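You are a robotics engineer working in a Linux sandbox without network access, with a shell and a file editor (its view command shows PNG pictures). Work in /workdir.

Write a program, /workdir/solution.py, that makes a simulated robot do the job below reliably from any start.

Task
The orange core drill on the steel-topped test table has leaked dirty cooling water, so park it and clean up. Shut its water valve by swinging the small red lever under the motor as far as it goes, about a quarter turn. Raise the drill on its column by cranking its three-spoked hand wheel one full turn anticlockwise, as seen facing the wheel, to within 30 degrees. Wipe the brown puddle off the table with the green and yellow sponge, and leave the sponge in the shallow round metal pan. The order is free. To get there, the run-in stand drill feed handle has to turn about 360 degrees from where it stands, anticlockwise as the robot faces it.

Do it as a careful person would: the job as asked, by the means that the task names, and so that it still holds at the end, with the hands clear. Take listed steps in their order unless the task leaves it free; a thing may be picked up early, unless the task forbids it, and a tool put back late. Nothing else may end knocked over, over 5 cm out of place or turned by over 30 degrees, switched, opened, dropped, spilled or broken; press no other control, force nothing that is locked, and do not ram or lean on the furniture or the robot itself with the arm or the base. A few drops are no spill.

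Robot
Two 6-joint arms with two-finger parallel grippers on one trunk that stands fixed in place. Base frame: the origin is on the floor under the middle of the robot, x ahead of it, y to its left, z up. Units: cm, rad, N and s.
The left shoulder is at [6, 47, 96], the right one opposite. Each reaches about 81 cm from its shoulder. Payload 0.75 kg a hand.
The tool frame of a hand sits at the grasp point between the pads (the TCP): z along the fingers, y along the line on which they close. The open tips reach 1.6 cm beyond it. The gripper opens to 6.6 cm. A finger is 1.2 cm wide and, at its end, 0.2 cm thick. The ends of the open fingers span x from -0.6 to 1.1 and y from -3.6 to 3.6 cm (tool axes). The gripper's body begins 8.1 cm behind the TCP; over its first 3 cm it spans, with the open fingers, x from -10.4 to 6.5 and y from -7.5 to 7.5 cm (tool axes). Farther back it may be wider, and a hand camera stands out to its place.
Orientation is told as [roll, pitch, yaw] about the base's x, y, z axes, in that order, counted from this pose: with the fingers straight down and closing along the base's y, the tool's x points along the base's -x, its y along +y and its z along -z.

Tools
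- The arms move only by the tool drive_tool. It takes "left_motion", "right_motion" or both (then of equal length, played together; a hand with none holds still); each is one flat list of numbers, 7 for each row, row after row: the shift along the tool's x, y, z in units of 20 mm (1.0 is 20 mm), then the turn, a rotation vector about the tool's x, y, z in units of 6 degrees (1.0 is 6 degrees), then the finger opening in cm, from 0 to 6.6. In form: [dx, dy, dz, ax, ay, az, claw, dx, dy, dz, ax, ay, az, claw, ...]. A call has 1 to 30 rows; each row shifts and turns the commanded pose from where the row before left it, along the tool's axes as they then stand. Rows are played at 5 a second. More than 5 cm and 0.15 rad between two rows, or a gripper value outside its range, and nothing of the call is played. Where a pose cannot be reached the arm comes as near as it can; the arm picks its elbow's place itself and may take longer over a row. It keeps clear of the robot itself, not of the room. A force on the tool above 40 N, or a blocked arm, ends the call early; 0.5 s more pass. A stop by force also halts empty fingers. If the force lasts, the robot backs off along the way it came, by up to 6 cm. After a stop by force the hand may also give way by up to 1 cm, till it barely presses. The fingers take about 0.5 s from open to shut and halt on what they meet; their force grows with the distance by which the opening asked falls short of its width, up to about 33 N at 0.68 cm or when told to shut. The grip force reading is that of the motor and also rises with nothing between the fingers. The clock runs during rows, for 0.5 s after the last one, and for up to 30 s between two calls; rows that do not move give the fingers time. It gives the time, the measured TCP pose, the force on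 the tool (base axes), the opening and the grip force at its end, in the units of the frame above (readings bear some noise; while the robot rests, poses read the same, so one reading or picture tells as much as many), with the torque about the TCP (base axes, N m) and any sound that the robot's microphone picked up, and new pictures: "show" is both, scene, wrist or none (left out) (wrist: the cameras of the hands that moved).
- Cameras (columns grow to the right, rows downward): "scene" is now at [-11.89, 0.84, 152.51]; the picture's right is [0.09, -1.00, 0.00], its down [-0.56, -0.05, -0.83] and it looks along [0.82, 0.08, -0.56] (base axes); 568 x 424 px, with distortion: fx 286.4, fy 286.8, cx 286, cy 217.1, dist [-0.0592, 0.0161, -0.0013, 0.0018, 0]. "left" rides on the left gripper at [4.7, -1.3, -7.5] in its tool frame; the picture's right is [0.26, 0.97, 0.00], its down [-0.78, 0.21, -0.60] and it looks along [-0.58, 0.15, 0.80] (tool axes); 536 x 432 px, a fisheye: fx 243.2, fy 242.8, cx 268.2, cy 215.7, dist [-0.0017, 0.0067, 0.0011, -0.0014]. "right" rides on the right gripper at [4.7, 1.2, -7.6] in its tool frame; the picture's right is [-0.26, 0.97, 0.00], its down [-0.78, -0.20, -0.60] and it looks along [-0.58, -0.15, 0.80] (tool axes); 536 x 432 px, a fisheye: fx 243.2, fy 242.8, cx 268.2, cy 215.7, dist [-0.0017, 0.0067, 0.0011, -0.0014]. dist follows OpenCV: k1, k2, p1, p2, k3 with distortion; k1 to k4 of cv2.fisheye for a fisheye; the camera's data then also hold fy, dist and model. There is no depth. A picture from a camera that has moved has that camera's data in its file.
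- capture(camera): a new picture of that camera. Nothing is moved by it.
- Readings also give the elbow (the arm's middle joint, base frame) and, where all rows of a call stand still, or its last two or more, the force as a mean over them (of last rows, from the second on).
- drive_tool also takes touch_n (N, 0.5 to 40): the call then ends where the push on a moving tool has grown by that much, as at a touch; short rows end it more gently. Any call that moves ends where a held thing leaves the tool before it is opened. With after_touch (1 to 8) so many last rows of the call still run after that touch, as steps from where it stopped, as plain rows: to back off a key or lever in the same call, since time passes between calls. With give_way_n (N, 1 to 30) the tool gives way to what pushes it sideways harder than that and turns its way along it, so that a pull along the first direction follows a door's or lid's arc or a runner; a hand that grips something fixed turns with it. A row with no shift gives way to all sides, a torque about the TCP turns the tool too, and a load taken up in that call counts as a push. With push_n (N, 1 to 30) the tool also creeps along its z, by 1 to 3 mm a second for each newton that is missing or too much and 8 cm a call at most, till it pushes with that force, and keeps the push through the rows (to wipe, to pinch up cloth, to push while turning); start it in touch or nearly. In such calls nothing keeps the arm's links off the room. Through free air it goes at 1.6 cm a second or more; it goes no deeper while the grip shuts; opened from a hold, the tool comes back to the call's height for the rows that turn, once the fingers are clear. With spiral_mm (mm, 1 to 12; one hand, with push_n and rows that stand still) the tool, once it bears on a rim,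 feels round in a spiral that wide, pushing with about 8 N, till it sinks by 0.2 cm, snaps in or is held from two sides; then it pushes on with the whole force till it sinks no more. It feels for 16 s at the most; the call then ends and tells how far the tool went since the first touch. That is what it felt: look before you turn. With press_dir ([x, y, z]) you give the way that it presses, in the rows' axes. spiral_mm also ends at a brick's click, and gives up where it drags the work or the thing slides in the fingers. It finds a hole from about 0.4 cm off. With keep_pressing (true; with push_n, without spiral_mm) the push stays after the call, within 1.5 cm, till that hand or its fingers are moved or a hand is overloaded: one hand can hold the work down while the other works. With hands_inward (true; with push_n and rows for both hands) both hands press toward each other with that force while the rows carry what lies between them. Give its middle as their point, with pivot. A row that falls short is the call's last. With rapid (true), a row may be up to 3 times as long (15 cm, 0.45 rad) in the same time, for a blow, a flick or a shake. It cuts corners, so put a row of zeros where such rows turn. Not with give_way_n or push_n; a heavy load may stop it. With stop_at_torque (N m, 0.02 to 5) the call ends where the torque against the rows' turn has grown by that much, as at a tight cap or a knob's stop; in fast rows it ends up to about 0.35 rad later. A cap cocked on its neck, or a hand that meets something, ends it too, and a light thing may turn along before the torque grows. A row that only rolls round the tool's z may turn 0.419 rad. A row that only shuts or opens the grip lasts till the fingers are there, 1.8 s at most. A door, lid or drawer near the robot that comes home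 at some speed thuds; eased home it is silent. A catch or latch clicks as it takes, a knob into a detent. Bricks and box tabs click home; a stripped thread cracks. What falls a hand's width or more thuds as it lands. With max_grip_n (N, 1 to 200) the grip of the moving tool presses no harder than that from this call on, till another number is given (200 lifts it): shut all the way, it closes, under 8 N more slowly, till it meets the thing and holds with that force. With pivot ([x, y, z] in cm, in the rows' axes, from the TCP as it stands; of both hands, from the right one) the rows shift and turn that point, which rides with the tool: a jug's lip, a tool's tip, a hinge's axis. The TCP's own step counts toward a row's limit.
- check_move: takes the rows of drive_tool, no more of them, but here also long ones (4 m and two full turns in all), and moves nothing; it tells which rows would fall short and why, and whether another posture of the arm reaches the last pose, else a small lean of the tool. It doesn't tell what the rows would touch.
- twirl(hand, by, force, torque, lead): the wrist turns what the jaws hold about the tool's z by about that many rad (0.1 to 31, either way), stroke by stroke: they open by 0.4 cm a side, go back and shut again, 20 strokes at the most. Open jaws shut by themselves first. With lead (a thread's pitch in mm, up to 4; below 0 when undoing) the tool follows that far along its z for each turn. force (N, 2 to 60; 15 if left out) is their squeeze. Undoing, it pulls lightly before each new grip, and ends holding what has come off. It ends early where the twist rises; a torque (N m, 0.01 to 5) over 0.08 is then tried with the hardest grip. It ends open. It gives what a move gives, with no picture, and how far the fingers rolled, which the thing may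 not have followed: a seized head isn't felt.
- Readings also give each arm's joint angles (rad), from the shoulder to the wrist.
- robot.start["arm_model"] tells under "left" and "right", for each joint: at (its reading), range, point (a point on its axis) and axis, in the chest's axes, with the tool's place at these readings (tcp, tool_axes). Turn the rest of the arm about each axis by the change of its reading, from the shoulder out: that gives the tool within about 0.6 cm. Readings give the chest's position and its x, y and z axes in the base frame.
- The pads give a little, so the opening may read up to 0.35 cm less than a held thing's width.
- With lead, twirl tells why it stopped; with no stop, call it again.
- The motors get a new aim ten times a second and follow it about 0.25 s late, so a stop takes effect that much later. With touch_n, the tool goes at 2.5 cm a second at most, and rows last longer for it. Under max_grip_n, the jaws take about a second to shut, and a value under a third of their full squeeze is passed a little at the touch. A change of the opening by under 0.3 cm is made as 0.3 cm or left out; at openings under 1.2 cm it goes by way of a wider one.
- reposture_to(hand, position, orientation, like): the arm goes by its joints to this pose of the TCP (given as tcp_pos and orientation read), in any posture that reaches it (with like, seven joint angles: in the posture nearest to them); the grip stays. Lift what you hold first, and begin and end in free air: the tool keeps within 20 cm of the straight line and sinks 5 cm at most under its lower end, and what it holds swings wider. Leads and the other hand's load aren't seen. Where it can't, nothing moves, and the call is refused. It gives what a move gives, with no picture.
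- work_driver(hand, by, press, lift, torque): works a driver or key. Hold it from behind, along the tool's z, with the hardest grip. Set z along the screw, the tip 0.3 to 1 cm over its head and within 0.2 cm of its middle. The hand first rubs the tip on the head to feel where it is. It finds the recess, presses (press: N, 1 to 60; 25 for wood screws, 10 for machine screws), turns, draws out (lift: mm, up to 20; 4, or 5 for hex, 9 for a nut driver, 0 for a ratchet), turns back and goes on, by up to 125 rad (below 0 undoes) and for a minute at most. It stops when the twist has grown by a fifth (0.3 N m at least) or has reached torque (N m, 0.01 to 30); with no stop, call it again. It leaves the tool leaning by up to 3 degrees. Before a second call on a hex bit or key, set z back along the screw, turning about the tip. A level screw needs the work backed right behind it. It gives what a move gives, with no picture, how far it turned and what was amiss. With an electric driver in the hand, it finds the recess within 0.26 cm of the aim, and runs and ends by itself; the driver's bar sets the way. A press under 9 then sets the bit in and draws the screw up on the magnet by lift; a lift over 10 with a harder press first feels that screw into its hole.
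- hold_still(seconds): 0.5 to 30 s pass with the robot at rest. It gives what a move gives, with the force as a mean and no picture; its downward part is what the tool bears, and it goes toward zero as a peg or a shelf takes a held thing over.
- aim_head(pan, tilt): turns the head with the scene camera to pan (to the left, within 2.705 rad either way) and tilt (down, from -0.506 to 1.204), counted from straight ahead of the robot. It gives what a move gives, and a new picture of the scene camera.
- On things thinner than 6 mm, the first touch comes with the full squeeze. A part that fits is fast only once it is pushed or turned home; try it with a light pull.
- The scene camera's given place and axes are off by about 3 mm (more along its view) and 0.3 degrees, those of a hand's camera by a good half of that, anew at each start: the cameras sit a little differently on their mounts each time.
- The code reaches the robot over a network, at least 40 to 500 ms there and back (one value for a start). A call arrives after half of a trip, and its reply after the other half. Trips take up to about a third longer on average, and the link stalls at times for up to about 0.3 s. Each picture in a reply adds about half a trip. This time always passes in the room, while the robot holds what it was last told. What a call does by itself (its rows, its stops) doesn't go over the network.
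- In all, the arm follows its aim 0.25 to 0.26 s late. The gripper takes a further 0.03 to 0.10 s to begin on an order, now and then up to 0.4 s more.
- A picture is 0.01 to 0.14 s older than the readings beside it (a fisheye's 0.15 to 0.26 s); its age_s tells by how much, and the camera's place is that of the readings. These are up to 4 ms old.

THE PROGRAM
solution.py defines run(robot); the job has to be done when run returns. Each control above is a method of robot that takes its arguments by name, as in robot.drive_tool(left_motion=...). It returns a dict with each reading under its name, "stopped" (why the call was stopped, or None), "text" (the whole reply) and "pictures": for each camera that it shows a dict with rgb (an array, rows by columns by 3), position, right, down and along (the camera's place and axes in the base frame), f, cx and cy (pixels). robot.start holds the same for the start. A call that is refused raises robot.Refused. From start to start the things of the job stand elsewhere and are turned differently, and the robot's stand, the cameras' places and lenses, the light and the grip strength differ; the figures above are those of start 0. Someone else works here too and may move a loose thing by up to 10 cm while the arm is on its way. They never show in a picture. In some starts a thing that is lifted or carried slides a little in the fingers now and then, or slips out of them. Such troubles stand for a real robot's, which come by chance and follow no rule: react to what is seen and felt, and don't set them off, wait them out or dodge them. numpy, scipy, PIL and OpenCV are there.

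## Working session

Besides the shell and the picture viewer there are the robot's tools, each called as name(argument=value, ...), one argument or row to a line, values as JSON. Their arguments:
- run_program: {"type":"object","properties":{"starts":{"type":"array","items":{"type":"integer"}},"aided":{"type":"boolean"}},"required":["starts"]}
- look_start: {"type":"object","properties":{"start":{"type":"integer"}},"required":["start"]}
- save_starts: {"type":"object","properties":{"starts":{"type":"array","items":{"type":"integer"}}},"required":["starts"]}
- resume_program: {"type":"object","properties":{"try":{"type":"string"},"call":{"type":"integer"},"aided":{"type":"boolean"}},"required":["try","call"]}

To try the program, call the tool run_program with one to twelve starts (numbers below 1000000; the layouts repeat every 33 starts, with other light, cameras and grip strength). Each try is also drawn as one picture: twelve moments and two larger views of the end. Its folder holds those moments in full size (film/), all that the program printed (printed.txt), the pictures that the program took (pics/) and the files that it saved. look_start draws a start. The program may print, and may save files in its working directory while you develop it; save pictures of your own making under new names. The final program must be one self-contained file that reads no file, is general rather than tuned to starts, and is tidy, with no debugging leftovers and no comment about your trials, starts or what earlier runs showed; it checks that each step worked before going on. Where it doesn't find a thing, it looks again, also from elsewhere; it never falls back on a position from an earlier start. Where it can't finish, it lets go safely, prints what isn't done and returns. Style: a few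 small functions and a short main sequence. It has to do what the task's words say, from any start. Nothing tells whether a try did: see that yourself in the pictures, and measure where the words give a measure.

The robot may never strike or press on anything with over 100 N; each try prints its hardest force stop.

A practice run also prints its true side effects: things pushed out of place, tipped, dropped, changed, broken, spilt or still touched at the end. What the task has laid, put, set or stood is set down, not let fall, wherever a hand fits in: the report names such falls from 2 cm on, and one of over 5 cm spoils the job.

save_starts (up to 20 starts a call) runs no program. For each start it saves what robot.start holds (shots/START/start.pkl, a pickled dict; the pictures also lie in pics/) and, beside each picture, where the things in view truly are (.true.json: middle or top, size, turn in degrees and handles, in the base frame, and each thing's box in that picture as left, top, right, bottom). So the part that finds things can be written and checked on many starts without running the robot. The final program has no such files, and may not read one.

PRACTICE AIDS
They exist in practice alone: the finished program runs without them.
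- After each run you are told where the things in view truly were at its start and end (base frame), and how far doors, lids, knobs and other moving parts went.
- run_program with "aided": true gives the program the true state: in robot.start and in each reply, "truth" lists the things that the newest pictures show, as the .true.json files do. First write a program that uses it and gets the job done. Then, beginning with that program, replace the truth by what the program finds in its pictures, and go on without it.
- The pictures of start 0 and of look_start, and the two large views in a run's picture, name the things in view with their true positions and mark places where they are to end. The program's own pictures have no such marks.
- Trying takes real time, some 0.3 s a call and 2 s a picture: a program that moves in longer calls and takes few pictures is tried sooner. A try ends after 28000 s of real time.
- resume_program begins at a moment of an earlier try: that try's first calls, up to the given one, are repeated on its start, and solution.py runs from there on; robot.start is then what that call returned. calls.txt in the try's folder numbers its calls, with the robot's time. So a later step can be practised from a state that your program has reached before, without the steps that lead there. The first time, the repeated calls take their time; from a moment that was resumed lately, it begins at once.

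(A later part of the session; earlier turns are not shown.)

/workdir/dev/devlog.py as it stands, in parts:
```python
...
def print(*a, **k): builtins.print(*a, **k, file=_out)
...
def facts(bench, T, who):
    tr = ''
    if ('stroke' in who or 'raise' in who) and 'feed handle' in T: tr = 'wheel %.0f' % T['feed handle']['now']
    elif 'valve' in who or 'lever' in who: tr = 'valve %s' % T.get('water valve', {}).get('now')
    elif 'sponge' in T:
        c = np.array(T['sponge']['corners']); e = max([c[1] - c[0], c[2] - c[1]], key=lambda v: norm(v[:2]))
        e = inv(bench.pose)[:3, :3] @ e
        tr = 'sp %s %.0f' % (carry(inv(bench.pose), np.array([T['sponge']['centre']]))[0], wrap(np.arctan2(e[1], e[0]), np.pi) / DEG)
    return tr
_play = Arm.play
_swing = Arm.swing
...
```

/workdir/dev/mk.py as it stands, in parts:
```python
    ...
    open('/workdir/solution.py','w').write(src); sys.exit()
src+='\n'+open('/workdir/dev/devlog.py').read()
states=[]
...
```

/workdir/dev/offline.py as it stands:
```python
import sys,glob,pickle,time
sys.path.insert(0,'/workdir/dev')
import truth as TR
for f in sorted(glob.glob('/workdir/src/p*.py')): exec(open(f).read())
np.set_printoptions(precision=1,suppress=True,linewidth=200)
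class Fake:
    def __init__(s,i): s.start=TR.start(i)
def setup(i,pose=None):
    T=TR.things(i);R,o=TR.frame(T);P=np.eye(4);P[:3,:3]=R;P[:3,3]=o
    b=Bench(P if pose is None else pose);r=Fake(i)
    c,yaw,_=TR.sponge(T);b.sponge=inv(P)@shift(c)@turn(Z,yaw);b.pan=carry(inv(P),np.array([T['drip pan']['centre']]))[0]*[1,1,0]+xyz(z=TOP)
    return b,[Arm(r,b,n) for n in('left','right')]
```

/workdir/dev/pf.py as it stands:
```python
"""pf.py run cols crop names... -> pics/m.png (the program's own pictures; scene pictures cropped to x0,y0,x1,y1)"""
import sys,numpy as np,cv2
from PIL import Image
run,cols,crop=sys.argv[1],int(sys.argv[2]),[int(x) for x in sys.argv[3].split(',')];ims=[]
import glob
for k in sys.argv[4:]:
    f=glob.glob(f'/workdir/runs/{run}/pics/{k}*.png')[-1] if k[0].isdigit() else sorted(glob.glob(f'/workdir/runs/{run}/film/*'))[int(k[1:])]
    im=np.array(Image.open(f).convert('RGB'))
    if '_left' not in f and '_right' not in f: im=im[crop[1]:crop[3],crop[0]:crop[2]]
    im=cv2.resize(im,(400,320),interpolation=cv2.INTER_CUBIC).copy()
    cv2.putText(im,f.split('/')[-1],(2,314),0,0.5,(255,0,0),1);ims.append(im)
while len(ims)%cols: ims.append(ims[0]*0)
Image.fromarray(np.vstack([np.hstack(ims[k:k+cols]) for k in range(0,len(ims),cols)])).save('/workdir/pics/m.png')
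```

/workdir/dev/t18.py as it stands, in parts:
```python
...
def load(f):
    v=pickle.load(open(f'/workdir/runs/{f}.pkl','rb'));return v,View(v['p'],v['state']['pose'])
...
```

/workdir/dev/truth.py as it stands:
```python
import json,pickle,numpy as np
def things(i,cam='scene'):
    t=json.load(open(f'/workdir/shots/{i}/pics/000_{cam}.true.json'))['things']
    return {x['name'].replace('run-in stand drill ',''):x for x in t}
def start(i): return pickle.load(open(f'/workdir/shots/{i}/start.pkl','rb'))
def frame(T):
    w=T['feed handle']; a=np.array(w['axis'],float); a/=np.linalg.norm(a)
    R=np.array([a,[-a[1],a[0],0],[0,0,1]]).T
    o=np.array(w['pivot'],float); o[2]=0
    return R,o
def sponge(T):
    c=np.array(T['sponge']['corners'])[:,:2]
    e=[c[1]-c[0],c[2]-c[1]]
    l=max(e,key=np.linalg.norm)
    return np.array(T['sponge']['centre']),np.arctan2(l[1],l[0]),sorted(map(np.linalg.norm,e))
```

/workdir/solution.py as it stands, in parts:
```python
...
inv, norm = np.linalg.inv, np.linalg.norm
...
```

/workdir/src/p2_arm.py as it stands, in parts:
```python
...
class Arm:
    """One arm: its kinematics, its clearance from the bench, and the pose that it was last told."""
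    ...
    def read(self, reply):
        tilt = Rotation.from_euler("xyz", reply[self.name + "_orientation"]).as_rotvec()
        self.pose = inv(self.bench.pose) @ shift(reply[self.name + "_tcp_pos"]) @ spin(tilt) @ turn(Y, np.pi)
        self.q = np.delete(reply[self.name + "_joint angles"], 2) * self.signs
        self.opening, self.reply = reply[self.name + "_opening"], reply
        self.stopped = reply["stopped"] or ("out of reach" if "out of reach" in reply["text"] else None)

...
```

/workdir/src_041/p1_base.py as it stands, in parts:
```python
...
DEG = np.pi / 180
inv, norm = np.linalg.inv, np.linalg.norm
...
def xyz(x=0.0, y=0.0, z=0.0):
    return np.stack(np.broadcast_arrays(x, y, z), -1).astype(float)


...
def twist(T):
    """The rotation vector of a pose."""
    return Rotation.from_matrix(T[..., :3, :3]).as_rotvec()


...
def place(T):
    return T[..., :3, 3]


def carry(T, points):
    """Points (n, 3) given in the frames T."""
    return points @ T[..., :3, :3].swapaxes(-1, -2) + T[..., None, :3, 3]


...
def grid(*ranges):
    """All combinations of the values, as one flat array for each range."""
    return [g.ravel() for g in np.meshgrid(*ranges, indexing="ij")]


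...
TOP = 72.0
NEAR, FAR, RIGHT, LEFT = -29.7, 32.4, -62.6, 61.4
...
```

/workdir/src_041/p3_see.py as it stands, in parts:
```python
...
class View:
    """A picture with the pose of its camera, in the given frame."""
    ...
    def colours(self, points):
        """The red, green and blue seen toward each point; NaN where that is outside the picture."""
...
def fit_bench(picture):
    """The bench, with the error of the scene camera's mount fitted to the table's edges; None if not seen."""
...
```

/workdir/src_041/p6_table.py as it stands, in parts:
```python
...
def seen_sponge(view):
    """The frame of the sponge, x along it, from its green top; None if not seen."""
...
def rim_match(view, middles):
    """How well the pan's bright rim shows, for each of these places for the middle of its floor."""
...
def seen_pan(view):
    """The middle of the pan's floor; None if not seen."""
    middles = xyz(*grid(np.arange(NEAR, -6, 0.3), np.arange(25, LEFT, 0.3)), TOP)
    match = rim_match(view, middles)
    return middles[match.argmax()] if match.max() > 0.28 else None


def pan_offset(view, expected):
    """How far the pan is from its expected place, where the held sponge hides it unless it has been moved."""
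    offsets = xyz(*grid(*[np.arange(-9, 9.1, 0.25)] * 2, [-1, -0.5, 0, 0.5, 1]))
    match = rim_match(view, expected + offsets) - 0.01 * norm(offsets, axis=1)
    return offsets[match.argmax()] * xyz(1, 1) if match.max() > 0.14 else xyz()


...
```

View /workdir/pics/m.png

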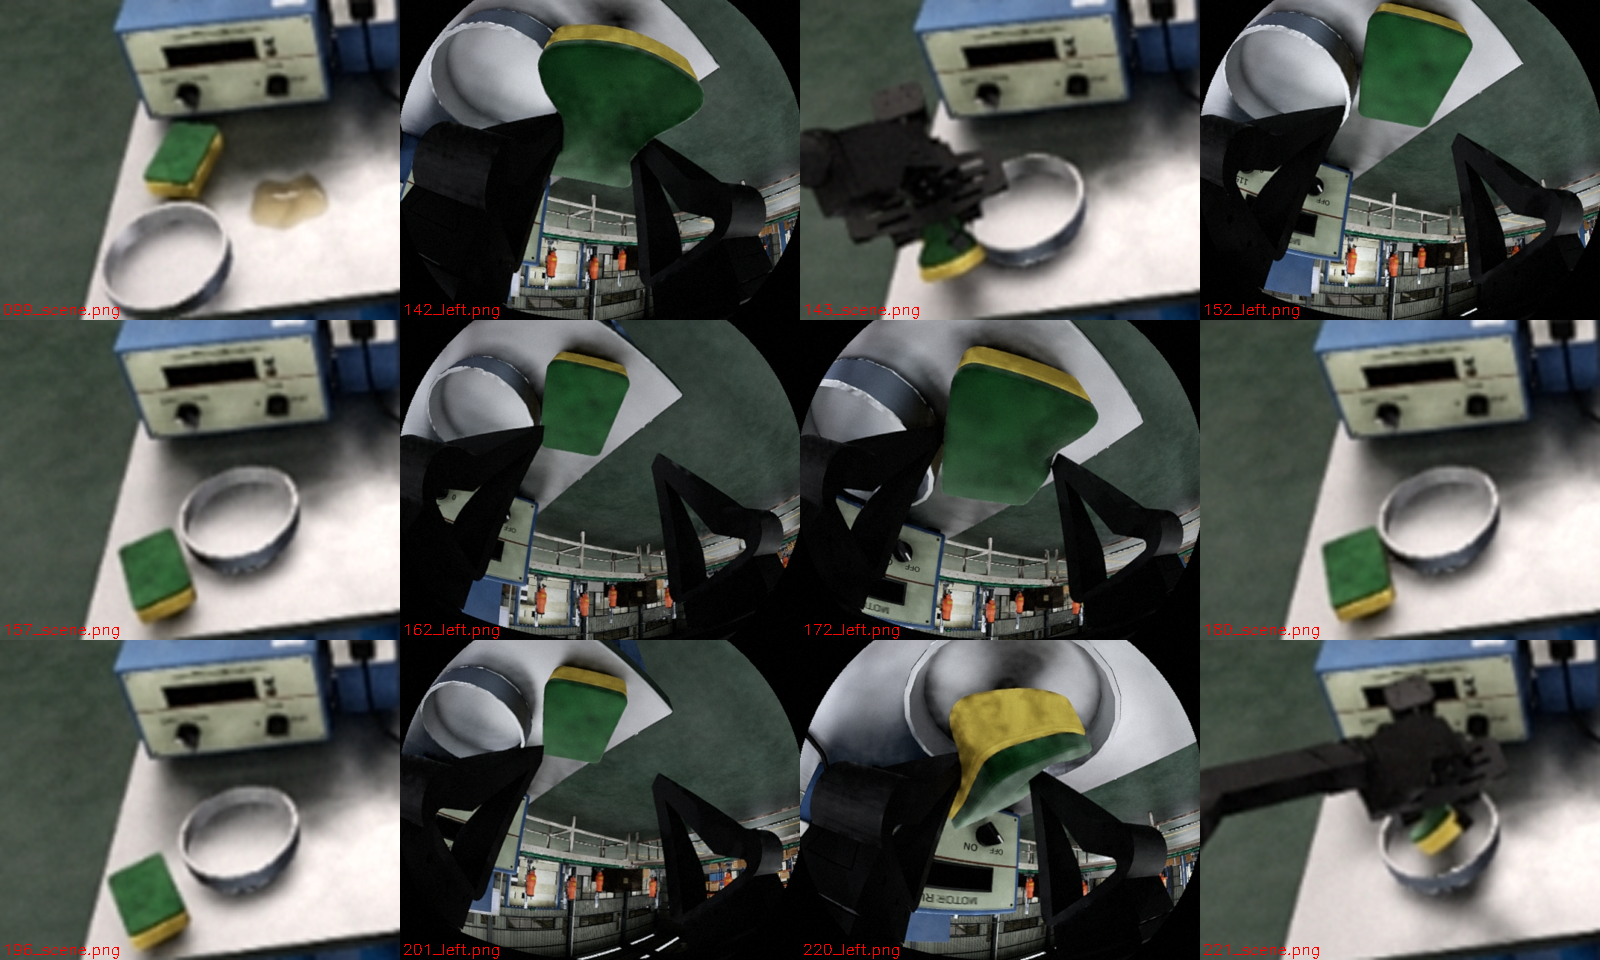

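```bash
cd /workdir; cat runs/044_start309/pics/143_scene.json; cat > dev/t61.py <<'EOF'
exec(open('/workdir/dev/offline.py').read())
import json
from PIL import Image
def pic(run,name):
    f=glob.glob(f'/workdir/runs/{run}/pics/{name}*.png')[-1];j=json.load(open(f[:-4]+'.json'));j['rgb']=np.array(Image.open(f).convert('RGB'));return j
if __name__=='__main__':
    run='044_start309'
    b=fit_bench(pic(run,'000_scene'));print(b.pose)
    for f in sorted(glob.glob(f'/workdir/runs/{run}/pics/*_scene.png'))[5:]:
        n=f.split('/')[-1][:-4];v=View(pic(run,n),b.pose,b.mount);p=seen_pan(v);s=seen_sponge(v)
        print(n,p,None if p is None else carry(b.pose,p[None])[0],None if s is None else (place(s),round(twist(s)[2]/DEG)))
EOF
python3 dev/t61.py; python3 dev/pf.py 044_start309 4 110,220,250,332 f4 f5 f6 229 237 254 263 280 301 317 341 360
```

```text
{"position": [-12.12, -1.36, 152.06], "right": [-0.1576, -0.9875, 0.0], "down": [-0.5958, 0.0951, -0.7975], "along": [0.7875, -0.1257, -0.6033], "f": 282.6, "cx": 286.0, "cy": 217.1, "fy": 283.0, "dist": [-0.0592, 0.0161, -0.0013, 0.0018, 0], "model": "radial", "age_s": 0.027}[[  1.   -0.    0.   69.4]
 [  0.    1.    0.  -24.3]
 [  0.    0.    1.    0. ]
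 [  0.    0.    0.    1. ]]
099_scene [-22.8  52.9  72. ] [46.6 28.6 72. ] (array([-7.7, 52.6, 73.6]), 166)
143_scene [-16.2  46.9  72. ] [53.2 22.6 72. ] None
157_scene [-14.4  45.1  72. ] [55.  20.8 72. ] (array([-22.4,  53.7,  73.6]), -157)
158_scene [-14.4  45.1  72. ] [55.  20.8 72. ] (array([-22.4,  53.7,  73.6]), -159)
180_scene [-14.4  45.1  72. ] [55.  20.8 72. ] (array([-22.2,  53.5,  73.6]), -162)
181_scene [-14.4  45.1  72. ] [55.  20.8 72. ] (array([-22.1,  53.5,  73.6]), -162)
196_scene [-14.4  45.1  72. ] [55.  20.8 72. ] (array([-23.1,  54.6,  73.6]), -153)
197_scene [-14.4  45.1  72. ] [55.  20.8 72. ] (array([-23.1,  54.6,  73.6]), -153)
221_scene [-14.7  45.1  72. ] [54.7 20.8 72. ] None
237_scene [-14.7  44.5  72. ] [54.7 20.2 72. ] (array([-14.2,  45.3,  73.6]), -167)
263_scene [-14.7  44.5  72. ] [54.7 20.2 72. ] (array([-14.3,  44.8,  73.6]), -169)
280_scene [-16.2  43.3  72. ] [53.2 19.  72. ] (array([-17.3,  42.8,  73.6]), -169)
301_scene [-16.2  43.3  72. ] [53.2 19.  72. ] (array([-17.2,  42.9,  73.6]), -166)
317_scene [-15.3  43.9  72. ] [54.1 19.6 72. ] (array([-14.1,  44.5,  73.6]), -174)
341_scene [-15.3  43.9  72. ] [54.1 19.6 72. ] (array([-14.8,  43.1,  73.6]), -180)
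360_scene [-16.2  45.7  72. ] [53.2 21.4 72. ] (array([-16.7,  46.6,  73.6]), 180)
408_scene [-13.8  53.2  72. ] [55.6 28.9 72. ] None
426_scene [-13.5  52.9  72. ] [55.9 28.6 72. ] (array([-14. ,  52. ,  73.6]), 153)
427_scene [-13.5  52.9  72. ] [55.9 28.6 72. ] (array([-14. ,  51.9,  73.6]), 154)
```

View /workdir/pics/m.png

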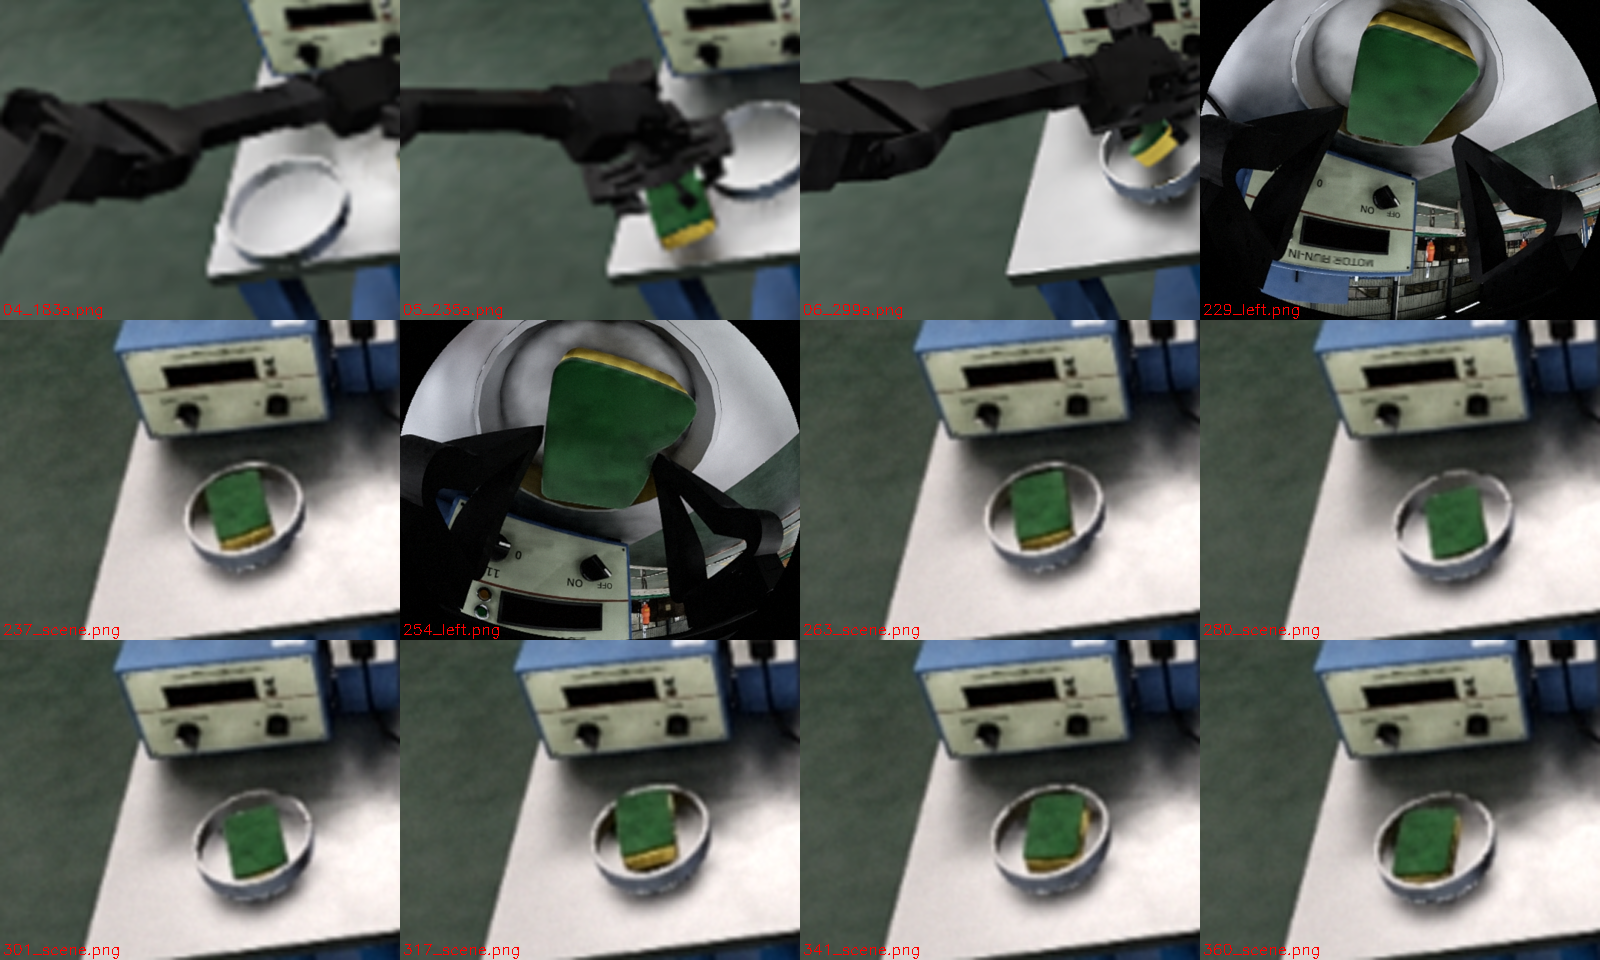

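```bash
cd /workdir; cp solution.py dev/solution_044.py; cp -r src src_044; python3 - <<'EOF'
s=open('/workdir/dev/devlog.py').read()
s=s.replace('''    return tr
_play''','''    if 'drip pan' in T and not tr.startswith(('wheel', 'valve')): tr += ' pan %s' % carry(inv(bench.pose), np.array([T['drip pan']['centre']]))[0][:2]
    return tr
_play''')
open('/workdir/dev/devlog.py','w').write(s)
EOF
cat > dev/e24.py <<'EOF'
_clean_up = clean_up
class Enough(BaseException): pass
_lay = lay
def lay(*a):
    raise Enough
_run = run
def run(robot):
    try: _run(robot)
    except Enough: pass
EOF
python3 dev/mk.py e24.py
```

```text
(no output)
```

run_program(
  starts=[309],
  aided=true,
)

```text
start 309: the program ran to its end; ended at 236 s after 146 calls; force stops 0; side effects: sponge is still touched; picture: runs/045_start309/film.png
truly, at the start (base frame, cm): run-in stand drill water valve middle [68.3, -32.5, 92.1], turned to 80.0 degrees (shut 0.0, open 80.0); run-in stand drill feed handle middle [61.2, -24.2, 108.5], turned to 0.1 degrees (shut 0.0, open 360.0); sponge middle [61.5, 28.3, 73.6]; drip pan middle [46.5, 28.0, 73.5], turned -90.0 degrees; run-in stand drill carriage middle [70.0, -31.3, 110.5], slid to -0.0 (shut 0.0, open 26.0)
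truly, at the end (base frame, cm): run-in stand drill water valve middle [68.3, -30.9, 103.1], turned to 0.0 degrees (shut 0.0, open 80.0); run-in stand drill feed handle middle [61.2, -24.2, 117.3], turned to -359.4 degrees (shut 0.0, open 360.0); sponge middle [47.0, 27.9, 78.8]; drip pan middle [46.5, 28.1, 73.5], turned -90.0 degrees; run-in stand power switch middle [68.8, 27.9, 77.8], turned to 0.0 degrees (shut 0.0, open 90.0); run-in stand volts dial middle [68.8, 16.2, 77.8], turned to 0.0 degrees (shut 0.0, open 180.0); run-in stand drill plug middle [74.8, 4.0, 86.0], turned -90.0 degrees; run-in stand drill carriage middle [70.0, -31.3, 119.3], slid to 8.78 (shut 0.0, open 26.0); run-in stand drill spindle middle [70.0, -38.0, 96.8], turned to 0.0 degrees (shut 0.0, open 360.0)
truly, parts that move: run-in stand drill water valve turns from 0 (shut) to 80 (open) degrees: 80 at the start, -0 to 80 on the way, 0 at the end; run-in stand drill feed handle turns from 0 (shut) to 360 (open) degrees: 0.1 at the start, -360.5 to 1.2 on the way, -359.4 at the end; run-in stand drill carriage slides from 0 (shut) to 260 (open) mm: -0 at the start, -0.3 to 88.1 on the way, 87.8 at the end; run-in stand drill switch turns from -25 (shut) to 25 (open) degrees: -25 at the start, -25 to -25 on the way, -25 at the end; run-in stand drill carriage lock turns from 0 (shut) to 180 (open) degrees: 0 at the start, 0 to 0 on the way, -0 at the end; run-in stand drill spindle turns from 0 (shut) to 360 (open) degrees: 0 at the start, 0 to 0 on the way, 0 at the end; run-in stand volts dial turns from 0 (shut) to 180 (open) degrees: 0 at the start, 0 to 0 on the way, 0 at the end; run-in stand power switch turns from 0 (shut) to 90 (open) degrees: 0 at the start, 0 to 0 on the way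, 0 at the end
```

```bash
cd /workdir; sed -n '84,118p' runs/044_start309/calls.txt | tr '\n' ';'; echo; tail -42 runs/045_start309/log.txt | cut -c1-200; cat > solution.py <<'EOF'
import numpy as np
def run(robot):
    r = robot.capture(camera="scene")
    t = r.get('truth') or []
    T = {x['name']: x for x in (t['things'] if isinstance(t, dict) else t)}
    print(r['clock'], r['left_tcp_pos'], r['left_opening'], [(n, T[n]['centre']) for n in ('sponge', 'drip pan') if n in T])
EOF
```

```text
84 154.0 s drive_tool;85 154.3 s capture;86 155.8 s drive_tool;87 156.1 s capture;88 157.5 s drive_tool;89 157.8 s capture;90 159.5 s drive_tool;91 159.8 s capture;92 161.3 s drive_tool;93 162.9 s drive_tool;94 165.0 s drive_tool;95 166.9 s drive_tool;96 168.7 s drive_tool;97 170.4 s drive_tool;98 171.4 s drive_tool;99 172.4 s drive_tool;100 174.1 s drive_tool;101 175.9 s drive_tool;102 176.9 s drive_tool;103 179.3 s drive_tool;104 180.6 s drive_tool;105 183.0 s drive_tool;106 184.4 s drive_tool;107 186.8 s drive_tool;108 188.1 s drive_tool;109 190.7 s drive_tool;110 193.2 s drive_tool;111 195.0 s drive_tool;112 196.0 s drive_tool;113 197.8 s drive_tool;114 199.6 s drive_tool;115 201.4 s drive_tool;116 201.6 s capture;117 202.8 s capture;118 204.3 s drive_tool;
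      view 22 left hand_view<sink<take<use_sponge sp [-7.8 52.3 73.6] -20 pan [-22.9  52.3]
   > fit_sponge [-0.1  0.  -0. ] [-0.4 -0.1 -0.3]
   > sink [-1.85, -0.09, 2.45]
188.7 l sink<take          n2 [-9.4 52.  78.2] lag [ 0.6 -0.2  0.9] F [-17   7   4] op 6.6 [-20  42  86   2  25   0] sp [-7.8 52.3 73.6] -20 pan [-22.9  52.3] 
      view 23 left hand_view<sink<take<use_sponge sp [-7.8 52.3 73.6] -20 pan [-22.9  52.3]
   > fit_sponge [-0.1 -0.  -0. ] [-0.   0.   0.1]
   > sink [-1.54, -0.03, 2.01]
190.7 l sink<take          n4 [-8.7 51.9 76.5] lag [ 0.7 -0.3  0.9] F [-17   7   5] op 6.6 [-20  45  83   2  25   0] sp [-7.8 52.3 73.6] -20 pan [-22.9  52.3] 
      view 24 left hand_view<sink<take<use_sponge sp [-7.8 52.3 73.6] -20 pan [-22.9  52.3]
   > fit_sponge [-0.  -0.  -0.2] [ 0.6 -0.4 -0.1]
   > sink [-0.95, 0.09, 0.46]
192.5 l take<use_sponge    n3 [-8.  51.6 75.4] lag [ 0.6 -0.3  0.9] F [-18   7   5] op 6.6 [-20  48  80   2  25   0] sp [-7.7 52.3 73.6] -20 pan [-22.9  52.3] 
194.2 l grip<take<use_spon n3 [-7.8 51.5 75.5] lag [ 0.4 -0.2  0.8] F [-5  2  0] op 3.5 [-20  48  80   2  25   0] sp [-7.6 52.3 73.7] -21 pan [-22.9  52.3] STOP 2 : the held thing left the tool; the c
196.4 l move<ferry<use_spo n6 [-7.6 51.5 80.1] lag [ 0.7 -0.1  2. ] F [-3  1 -9] op 3.5 [-19  43  78  -1  34   3] sp [-7.4 52.1 78. ] -21 pan [-22.9  52.3] 
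198.2 l move<ferry<use_spo n5 [-10.3  47.2  80.2] lag [ 0.  -0.3  1.5] F [20 -9 -6] op 3.5 [-25  42  80   4  33  -8] sp [-10.   48.   78.1] -21 pan [-22.9  52.3] 
200.1 l move<ferry<use_spo n5 [-13.1  43.   80.4] lag [-0.  -0.4  1.2] F [17 -9 -6] op 3.5 [-31  41  82  10  32 -17] sp [-12.8  44.   78.3] -20 pan [-22.9  52.3] 
201.9 l move<ferry<use_spo n5 [-15.6  38.5  80.9] lag [-0.1 -0.5 -0. ] F [-13  11   0] op 3.5 [-37  41  81  14  33 -27] sp [-15.   39.7  78.7] -20 pan [-22.9  52.3] 
202.9 l move<ferry<use_spo n1 [-15.9  38.3  80.5] lag [-0.1 -0.3 -0.5] F [-17  13   3] op 3.5 [-37  41  81  12  34 -25] sp [-15.4  39.4  78.3] -20 pan [-22.9  52.3] 
204.7 l move<ferry<use_spo n5 [-18.5  34.4  80.1] lag [-0.2 -0.4 -0.4] F [-12  12   2] op 3.5 [-43  43  79  17  36 -35] sp [-17.9  35.8  78. ] -20 pan [-22.9  52.3] 
206.3 l move<wipe<use_spon n4 [-18.5  34.1  75.9] lag [-0.2 -0.2 -0.8] F [-8  8  7] op 3.5 [-43  48  79  20  32 -38] sp [-17.8  35.5  73.8] -19 pan [-22.9  52.3] 
207.3 l move<wipe<use_spon n1 [-18.6  34.   75.6] lag [-0.3 -0.  -0.9] F [-14  13   7] op 3.5 [-43  48  78  19  32 -37] sp [-17.9  35.4  73.7] -20 pan [-22.9  52.3] 
208.3 l wipe<use_sponge    n1 [-18.4  33.9  75.2] lag [-0.3  0.2 -1.1] F [-9  9  9] op 3.5 [-43  49  78  21  31 -39] sp [-17.8  35.4  73.6] -20 pan [-22.9  52.3] 
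210.7 l wipe<use_sponge    n8 [-15.2  41.9  74.9] lag [-0.2  1.2 -0.8] F [ 12 -15   2] op 3.5 [-33  45  87  15  23 -25] sp [-14.8  43.   73.6] -18 pan [-22.9  52.3] 
212.1 l wipe<use_sponge    n3 [-13.   42.   75.2] lag [ 0.   0.3 -1.1] F [-18   9   8] op 3.5 [-32  48  81  12  27 -21] sp [-12.7  43.1  73.6] -20 pan [-22.9  52.3] 
214.4 l wipe<use_sponge    n8 [-15.5  33.8  75.3] lag [-0.8 -0.5 -1.2] F [-14  17   8] op 3.5 [-41  52  70  17  34 -34] sp [-14.8  35.2  73.6] -20 pan [-22.9  52.3] 
215.8 l wipe<use_sponge    n3 [-17.7  34.2  75. ] lag [-1.  -0.1 -0.9] F [ 17 -14   2] op 3.5 [-43  49  78  21  30 -39] sp [-16.8  35.6  73.6] -19 pan [-22.9  52.3] 
218.2 l wipe<use_sponge    n8 [-15.4  42.2  75. ] lag [-0.   0.9 -0.8] F [ 13 -14   0] op 3.5 [-33  45  88  15  23 -25] sp [-14.9  43.2  73.6] -17 pan [-22.9  52.4] 
219.6 l wipe<use_sponge    n3 [-13.   42.   75.2] lag [-0.   0.2 -1.1] F [-19  10   8] op 3.5 [-32  48  81  12  27 -21] sp [-12.6  43.1  73.6] -19 pan [-22.9  52.4] 
222.0 l wipe<use_sponge    n8 [-15.5  33.7  75.3] lag [-0.8 -0.5 -1.2] F [-14  17   9] op 3.5 [-41  53  70  18  34 -34] sp [-14.8  35.2  73.6] -20 pan [-22.9  52.4] 
224.5 l move<ferry<over_pa n8 [-15.6  33.6  80.5] lag [ 0.6 -0.4  1.9] F [ 6 -7 -7] op 3.5 [-41  47  70  14  40 -30] sp [-15.   34.7  78.4] -19 pan [-22.9  52.4] 
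226.3 l move<ferry<over_pa n5 [-17.4  38.4  80.6] lag [ 0.3 -0.1  1.3] F [ 17 -14  -7] op 3.5 [-40  40  83  21  37 -45] sp [-16.8  39.8  78.5] -8 pan [-22.9  52.4] 
228.1 l move<ferry<over_pa n5 [-19.2  42.9  80.7] lag [ 0.2 -0.1  1. ] F [ 14 -13  -6] op 3.5 [-39  35  94  28  34 -60] sp [-18.5  44.4  78.7] 2 pan [-22.9  52.4] 
229.9 l move<ferry<over_pa n5 [-21.2  47.4  80.8] lag [0.1 0.  0.7] F [ 14 -11  -6] op 3.5 [-37  30 103  35  34 -74] sp [-20.6  48.9  78.9] 12 pan [-22.9  52.4] 
231.7 l move<ferry<over_pa n5 [-23.1  52.   80.9] lag [0.1 0.1 0.5] F [ 12 -10  -7] op 3.5 [-34  25 111  38  34 -85] sp [-22.5  53.6  79.1] 23 pan [-22.9  52.4] 
      view 25 left hand_view<over_pan<use_sponge<clean_up<carry_out sp [-22.5  53.7  79. ] 22 pan [-22.9  52.4]
   > pan_offset [ 0.2 -1.2 -0. ]
233.8 l move<ferry<over_pa n1 [-23.2  51.6  80.8] lag [ 0.1 -0.1  0.1] F [-1 -1 -2] op 3.5 [-34  25 111  37  32 -84] sp [-22.6  53.1  78.9] 22 pan [-22.9  52.4] 
234.9 l move<ferry<over_pa n2 [-23.   50.8  80.7] lag [ 0.1 -0.1 -0.3] F [-6  3  1] op 3.5 [-34  25 111  35  30 -82] sp [-22.4  52.2  78.8] 21 pan [-22.9  52.4] 
      view 26 left hand_view<over_pan<use_sponge<clean_up<carry_out sp [-22.4  52.2  78.8] 21 pan [-22.9  52.4]
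   > pan_offset [-0.2 -0.2 -0. ]
      view 27 scene scene_view<seen_dirt<use_sponge<clean_up sp [-22.4  52.2  78.8] 21 pan [-22.9  52.4]
   > seen_dirt None
```

resume_program(
  try="044_start309",
  call=109,
  aided=true,
)

```text
start 309: the program crashed; ended at 191 s after 1 calls; force stops 0; side effects: sponge is still touched; picture: runs/046_start309/film.png
truly, at the start (base frame, cm): run-in stand drill water valve middle [68.3, -32.5, 92.1], turned to 80.0 degrees (shut 0.0, open 80.0); run-in stand drill feed handle middle [61.2, -24.2, 108.5], turned to 0.1 degrees (shut 0.0, open 360.0); sponge middle [61.5, 28.3, 73.6]; drip pan middle [46.5, 28.0, 73.5], turned -90.0 degrees; run-in stand drill carriage middle [70.0, -31.3, 110.5], slid to -0.0 (shut 0.0, open 26.0)
truly, at the end (base frame, cm): run-in stand drill water valve middle [68.3, -30.9, 103.1], turned to 0.0 degrees (shut 0.0, open 80.0); run-in stand drill feed handle middle [61.2, -24.2, 117.3], turned to -360.6 degrees (shut 0.0, open 360.0); sponge middle [54.7, 11.0, 73.6]; drip pan middle [46.5, 28.0, 73.5], turned -90.0 degrees; run-in stand volts dial middle [68.8, 16.2, 77.8], turned to 0.0 degrees (shut 0.0, open 180.0); run-in stand power switch middle [68.8, 27.9, 77.8], turned to 0.0 degrees (shut 0.0, open 90.0); run-in stand drill plug middle [74.8, 4.0, 86.0], turned -90.0 degrees; run-in stand drill cord middle [79.3, -15.7, 89.9]; core bit middle [60.0, 7.3, 34.0], turned -58.0 degrees; core bit middle [59.8, 20.2, 34.0], turned -101.0 degrees; core bit middle [60.0, -5.0, 34.0], turned -71.0 degrees; run-in stand drill carriage middle [70.0, -31.3, 119.3], slid to 8.81 (shut 0.0, open 26.0); run-in stand drill spindle middle [70.0, -38.0, 96.8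], turned to 0.0 degrees (shut 0.0, open 360.0)
truly, parts that move: run-in stand drill water valve turns from 0 (shut) to 80 (open) degrees: 80 at the start, -0 to 80 on the way, 0 at the end; run-in stand drill feed handle turns from 0 (shut) to 360 (open) degrees: 0.1 at the start, -361.6 to 1.3 on the way, -360.6 at the end; run-in stand drill carriage slides from 0 (shut) to 260 (open) mm: -0 at the start, -0.3 to 88.3 on the way, 88.1 at the end; run-in stand drill switch turns from -25 (shut) to 25 (open) degrees: -25 at the start, -25 to -25 on the way, -25 at the end; run-in stand drill carriage lock turns from 0 (shut) to 180 (open) degrees: 0 at the start, 0 to 0 on the way, -0 at the end; run-in stand drill spindle turns from 0 (shut) to 360 (open) degrees: 0 at the start, 0 to 0 on the way, 0 at the end; run-in stand volts dial turns from 0 (shut) to 180 (open) degrees: 0 at the start, 0 to 0 on the way, 0 at the end; run-in stand power switch turns from 0 (shut) to 90 (open) degrees: 0 at the start, 0 to 0 on the way, 0 at the end
Traceback (most recent call last):
  File "solution.py", line 6, in run
    print(r['clock'], r['left_tcp_pos'], r['left_opening'], [(n, T[n]['centre']) for n in ('sponge', 'drip pan') if n in T])
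          ~^^^^^^^^^
KeyError: 'clock'
```

```bash
cd /workdir; cat > solution.py <<'EOF'
def run(robot):
    print(robot.start['clock'], robot.start['left_tcp_pos'], robot.start['left_force'], robot.start['stopped'])
EOF
```

```text
(no output)
```

resume_program(
  try="044_start309",
  call=112,
  aided=true,
)

```text
start 309: the program ran to its end; ended at 196 s after 0 calls; force stops 0; side effects: sponge is still touched; picture: runs/047_start309/film.png
truly, at the start (base frame, cm): run-in stand drill water valve middle [68.3, -32.5, 92.1], turned to 80.0 degrees (shut 0.0, open 80.0); run-in stand drill feed handle middle [61.2, -24.2, 108.5], turned to 0.1 degrees (shut 0.0, open 360.0); sponge middle [61.5, 28.3, 73.6]; drip pan middle [46.5, 28.0, 73.5], turned -90.0 degrees; run-in stand drill carriage middle [70.0, -31.3, 110.5], slid to -0.0 (shut 0.0, open 26.0)
truly, at the end (base frame, cm): run-in stand drill water valve middle [68.3, -30.9, 103.1], turned to 0.0 degrees (shut 0.0, open 80.0); run-in stand drill feed handle middle [61.2, -24.2, 117.3], turned to -360.6 degrees (shut 0.0, open 360.0); sponge middle [52.5, 15.3, 78.6]; drip pan middle [46.5, 28.0, 73.5], turned -90.0 degrees; run-in stand volts dial middle [68.8, 16.2, 77.8], turned to 0.0 degrees (shut 0.0, open 180.0); run-in stand power switch middle [68.8, 27.9, 77.8], turned to 0.0 degrees (shut 0.0, open 90.0); run-in stand drill plug middle [74.8, 4.0, 86.0], turned -90.0 degrees; run-in stand drill cord middle [79.3, -15.7, 89.9]; run-in stand drill carriage middle [70.0, -31.3, 119.3], slid to 8.81 (shut 0.0, open 26.0); run-in stand drill spindle middle [70.0, -38.0, 96.8], turned to 0.0 degrees (shut 0.0, open 360.0)
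truly, parts that move: run-in stand drill water valve turns from 0 (shut) to 80 (open) degrees: 80 at the start, 0 to 80 on the way, 0 at the end; run-in stand drill feed handle turns from 0 (shut) to 360 (open) degrees: 0.1 at the start, -360.6 to 0.1 on the way, -360.6 at the end; run-in stand drill carriage slides from 0 (shut) to 260 (open) mm: -0 at the start, -0 to 88.1 on the way, 88.1 at the end; run-in stand volts dial turns from 0 (shut) to 180 (open) degrees: 0 at the start, 0 to 0 on the way, 0 at the end; run-in stand power switch turns from 0 (shut) to 90 (open) degrees: 0 at the start, 0 to 0 on the way, 0 at the end; run-in stand drill spindle turns from 0 (shut) to 360 (open) degrees: 0 at the start, 0 to 0 on the way, 0 at the end
195.9 [52.06, 14.0, 80.74] [0.1, -1.8, -4.9] None
```

resume_program(
  try="044_start309",
  call=114,
  aided=true,
)

```text
start 309: the program ran to its end; ended at 200 s after 0 calls; force stops 0; side effects: sponge is still touched; picture: runs/048_start309/film.png
truly, at the start (base frame, cm): run-in stand drill water valve middle [68.3, -32.5, 92.1], turned to 80.0 degrees (shut 0.0, open 80.0); run-in stand drill feed handle middle [61.2, -24.2, 108.5], turned to 0.1 degrees (shut 0.0, open 360.0); sponge middle [61.5, 28.3, 73.6]; drip pan middle [46.5, 28.0, 73.5], turned -90.0 degrees; run-in stand drill carriage middle [70.0, -31.3, 110.5], slid to -0.0 (shut 0.0, open 26.0)
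truly, at the end (base frame, cm): run-in stand drill water valve middle [68.3, -30.9, 103.1], turned to 0.0 degrees (shut 0.0, open 80.0); run-in stand drill feed handle middle [61.2, -24.2, 117.3], turned to -360.6 degrees (shut 0.0, open 360.0); sponge middle [48.7, 25.0, 78.8]; drip pan middle [53.1, 22.1, 73.5], turned -90.0 degrees; run-in stand power switch middle [68.8, 27.9, 77.8], turned to 0.0 degrees (shut 0.0, open 90.0); run-in stand volts dial middle [68.8, 16.2, 77.8], turned to 0.0 degrees (shut 0.0, open 180.0); run-in stand drill plug middle [74.8, 4.0, 86.0], turned -90.0 degrees; run-in stand drill carriage middle [70.0, -31.3, 119.3], slid to 8.81 (shut 0.0, open 26.0); run-in stand drill spindle middle [70.0, -38.0, 96.8], turned to 0.0 degrees (shut 0.0, open 360.0)
truly, parts that move: run-in stand drill water valve turns from 0 (shut) to 80 (open) degrees: 80 at the start, 0 to 80 on the way, 0 at the end; run-in stand drill feed handle turns from 0 (shut) to 360 (open) degrees: 0.1 at the start, -360.6 to 0.1 on the way, -360.6 at the end; run-in stand drill carriage slides from 0 (shut) to 260 (open) mm: -0 at the start, -0 to 88.1 on the way, 88.1 at the end; run-in stand volts dial turns from 0 (shut) to 180 (open) degrees: 0 at the start, 0 to 0 on the way, 0 at the end; run-in stand power switch turns from 0 (shut) to 90 (open) degrees: 0 at the start, 0 to 0 on the way, 0 at the end; run-in stand drill spindle turns from 0 (shut) to 360 (open) degrees: 0 at the start, 0 to 0 on the way, 0 at the end
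199.6 [48.17, 23.46, 80.66] [13.4, -11.9, -6.8] None
```

```bash
cd /workdir; cat dev/e20.py | head -40; cat > dev/t62.py <<'EOF'
__name__='x'
exec(open('/workdir/dev/t61.py').read())
run='044_start309'
b=fit_bench(pic(run,'000_scene'))
st=TR.start(12)
class R: start=dict(st,pictures={n:pic(run,'000_'+n) for n in('left','right')})
arm=Arm(R,b,'left')
v=View(pic(run,'142_left'),b.pose,arm.mount)
print(place(v.pose))
exp=xyz(-22.8,52.9,72)
offsets = xyz(*grid(*[np.arange(-12, 12.1, 0.25)] * 2, [-2,-1.5,-1, -0.5, 0, 0.5, 1,1.5,2]))
m=rim_match(v,exp+offsets)
np.set_printoptions(precision=2)
for k in np.argsort(-m)[:6]: print(offsets[k],m[k])
print(pan_offset(v,exp))
plane=xyz(*np.meshgrid(np.arange(0,-36,-.08),np.arange(66,30,-.08),indexing='ij'),75)
im=np.nan_to_num(np.moveaxis(v.colours(plane),0,-1)).astype(np.uint8).copy()
for c,col in((xyz(-16.3,46.4),(255,0,0)),(exp+offsets[m.argmax()],(0,0,255))): cv2.circle(im,(int((66-c[1])/.08),int(-c[0]/.08)),int(7/.08),col,1)
Image.fromarray(np.hstack([cv2.resize(v.picture['rgb'],(558,450)),im])).save('/workdir/pics/m.png')
EOF
python3 dev/t62.py
```

```text
def tell(arm):
    hand_view(arm)
    t=TRUTH(arm.robot.capture(camera='scene'))
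    for r in (arm.reply,):
        pass
def sp(arm, tag=''):
    r=arm.robot.capture(camera=arm.name); t=TRUTH(r); P=inv(arm.bench.pose)
    VIEWS[0]+=1; pickle.dump(dict(p=r['pictures'][arm.name],who='x',truth=t,state=dict(vars(arm.bench)),pose=arm.pose,mount=arm.mount),open('view_%03d.pkl'%VIEWS[0],'wb'))
    say(tag,'tool',place(arm.pose),'op %.2f'%arm.opening,'sp',carry(P,np.array([t['sponge']['centre']]))[0],'yaw %.0f/%.0f'%(float(facts(arm.bench,t,'').split()[-1]),wrap(np.arctan2(-arm.pose[0,1],arm.pose[1,1]),np.pi)/DEG),'pan',carry(P,np.array([t['drip pan']['centre']]))[0][:2] if 'drip pan' in t else '')
def stir(arm):
    circle = shift(1.3 * xyz(np.cos(ALL_ROUND[::4]), np.sin(ALL_ROUND[::4]))) @ arm.pose
    arm.glide(*map(arm.pointing, circle), arm.aim)
def run(robot):
    bench,arms=resumed(robot);arm=arms[0]
    tilt=np.arccos(-arm.pose[2,2]);say('tilt',tilt/DEG)
    sponge=arm.pose@inv(holding(tilt))
    arm.grip(WIDE);arm.move(lifted(arm.pose,5),.8,step=.8);sp(arm,'left')
    for k in range(2):
        v=hand_view(arm)
        try:
            s=fit_sponge(v,sponge);d=inv(sponge)@s;say('fit',place(d),twist(d)/DEG)
        except Failed as e: say(e)
        say('pan',pan_offset(v,place(sponge)-xyz(z=1.9)))
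        if k: break
        arm.grip(SPREAD)
        arm.move(sponge@holding(tilt,-1.2),.5,step=.6);sp(arm,'pressed')
        stir(arm);sp(arm,'stirred')
        arm.move(lifted(arm.pose,4),1);arm.grip(WIDE);sp(arm,'after')
[-29.8  48.3  85.5]
[ 10.25 -11.5   -2.  ] 0.20233399
[ 7.75 -9.5  -2.  ] 0.15746747
[  8.75 -10.25  -1.  ] 0.15729067
[ 10.  -11.5  -2. ] 0.15314576
[  9.25 -11.    -1.5 ] 0.14532743
[ 7.75 -9.75 -2.  ] 0.14116256
[0. 0. 0.]
```

View /workdir/pics/m.png

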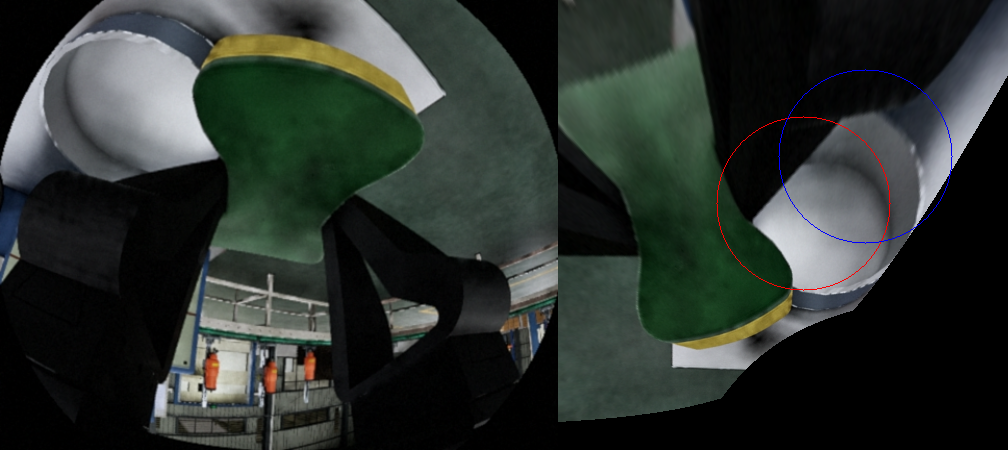

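```bash
cd /workdir; cat > dev/t63.py <<'EOF'
exec(open('/workdir/dev/offline.py').read())
np.set_printoptions(precision=1)
middles = xyz(*grid(np.arange(NEAR, -6, 0.3), np.arange(25, LEFT, 0.3)), TOP)
done=set()
for run in sorted(glob.glob('/workdir/runs/03[0-7]*')+glob.glob('/workdir/runs/041*')):
    V=[pickle.load(open(f,'rb')) for f in sorted(glob.glob(run+'/view_*.pkl'))]
    S=[d for d in V if d['who'].startswith('scene_view<seen_dirt<use_sponge')];H=[d for d in V if 'over_pan' in d['who']]
    lay=int(run.split('start')[1])%33
    if not S or not H or lay in done: continue
    done.add(lay)
    d=S[0];st=d['state'];v=View(d['p'],st['pose'],st['mount']);m=rim_match(v,middles);k=m.argmax()
    far=m[norm(middles-st['pan'],axis=1)>2.5].max();near=m[norm(middles-st['pan'],axis=1)<1.5].max()
    h=H[0];hv=View(h['p'],st['pose'],h['mount']);off=xyz(*grid(*[np.arange(-4, 4.1, 0.25)] * 2, [-1, -0.5, 0, 0.5, 1]));hm=rim_match(hv,st['pan']+off)
    print(run.split('/')[-1],lay,'scene near %.2f far %.2f'%(near,far),middles[k]-st['pan'],'| hand %.2f'%hm.max(),off[hm.argmax()],flush=True)
EOF
python3 dev/t63.py
```

```text
030_start2 2 scene near 0.21 far 0.18 [0. 0. 0.] | hand 0.25 [-0.5  0.5  0. ]
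030_start26 26 scene near 0.41 far 0.14 [0. 0. 0.] | hand 0.33 [0.2 0.5 0. ]
030_start28 28 scene near 0.06 far 0.12 [ -0.9 -18.2   0. ] | hand 0.13 [-1.  -0.2 -0.5]
030_start4 4 scene near 0.24 far 0.15 [0.6 0.3 0. ] | hand 0.22 [-1.   0.5  0. ]
030_start9 9 scene near 0.21 far 0.15 [-0.3  0.   0. ] | hand 0.17 [0.2 0.5 1. ]
036_start34 1 scene near 0.34 far 0.13 [-0.8  1.2  0. ] | hand 0.22 [-0.8  0.5  0.5]
036_start36 3 scene near 0.23 far 0.18 [0. 0. 0.] | hand 0.26 [ 0.  -0.5  0. ]
036_start39 6 scene near 0.39 far 0.12 [0.  0.3 0. ] | hand 0.33 [-0.5 -1.   0. ]
036_start40 7 scene near 0.38 far 0.19 [0.  0.9 0. ] | hand 0.21 [-1.5 -1.  -0.5]
036_start41 8 scene near 0.40 far 0.17 [0. 0. 0.] | hand 0.31 [0.2 0.  0.5]
036_start43 10 scene near 0.38 far 0.13 [1.4 1.  0. ] | hand 0.29 [-0.2  0.2  0. ]
036_start44 11 scene near 0.26 far 0.12 [0.3 0.3 0. ] | hand 0.22 [-1.  -0.8 -0.5]
037_start203 5 scene near 0.05 far 0.19 [0.6 2.5 0. ] | hand 0.24 [-0.8 -1.5 -1. ]
037_start210 12 scene near 0.34 far 0.14 [0. 0. 0.] | hand 0.28 [-0.8  0.  -0.5]
037_start215 17 scene near 0.29 far 0.12 [-0.3  0.   0. ] | hand 0.21 [-1.5 -1.8 -1. ]
037_start219 21 scene near 0.28 far 0.14 [0.  0.3 0. ] | hand 0.25 [-1.2 -1.   0. ]
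037_start229 31 scene near 0.27 far 0.15 [0. 0. 0.] | hand 0.25 [0.8 0.2 0.5]
041_start51 18 scene near 0.23 far 0.14 [0.3 0.  0. ] | hand 0.27 [-0.5 -1.2 -1. ]
041_start53 20 scene near 0.18 far 0.15 [0.6 0.  0. ] | hand 0.24 [0.  0.5 1. ]
```

```bash
cd /workdir; python3 dev/pf.py 044_start309 5 110,220,250,332 103 107 109 111 113 162 165 167 170 172 201 204 206 208 210 244 246 248 250 252
```

```text
(no output)
```

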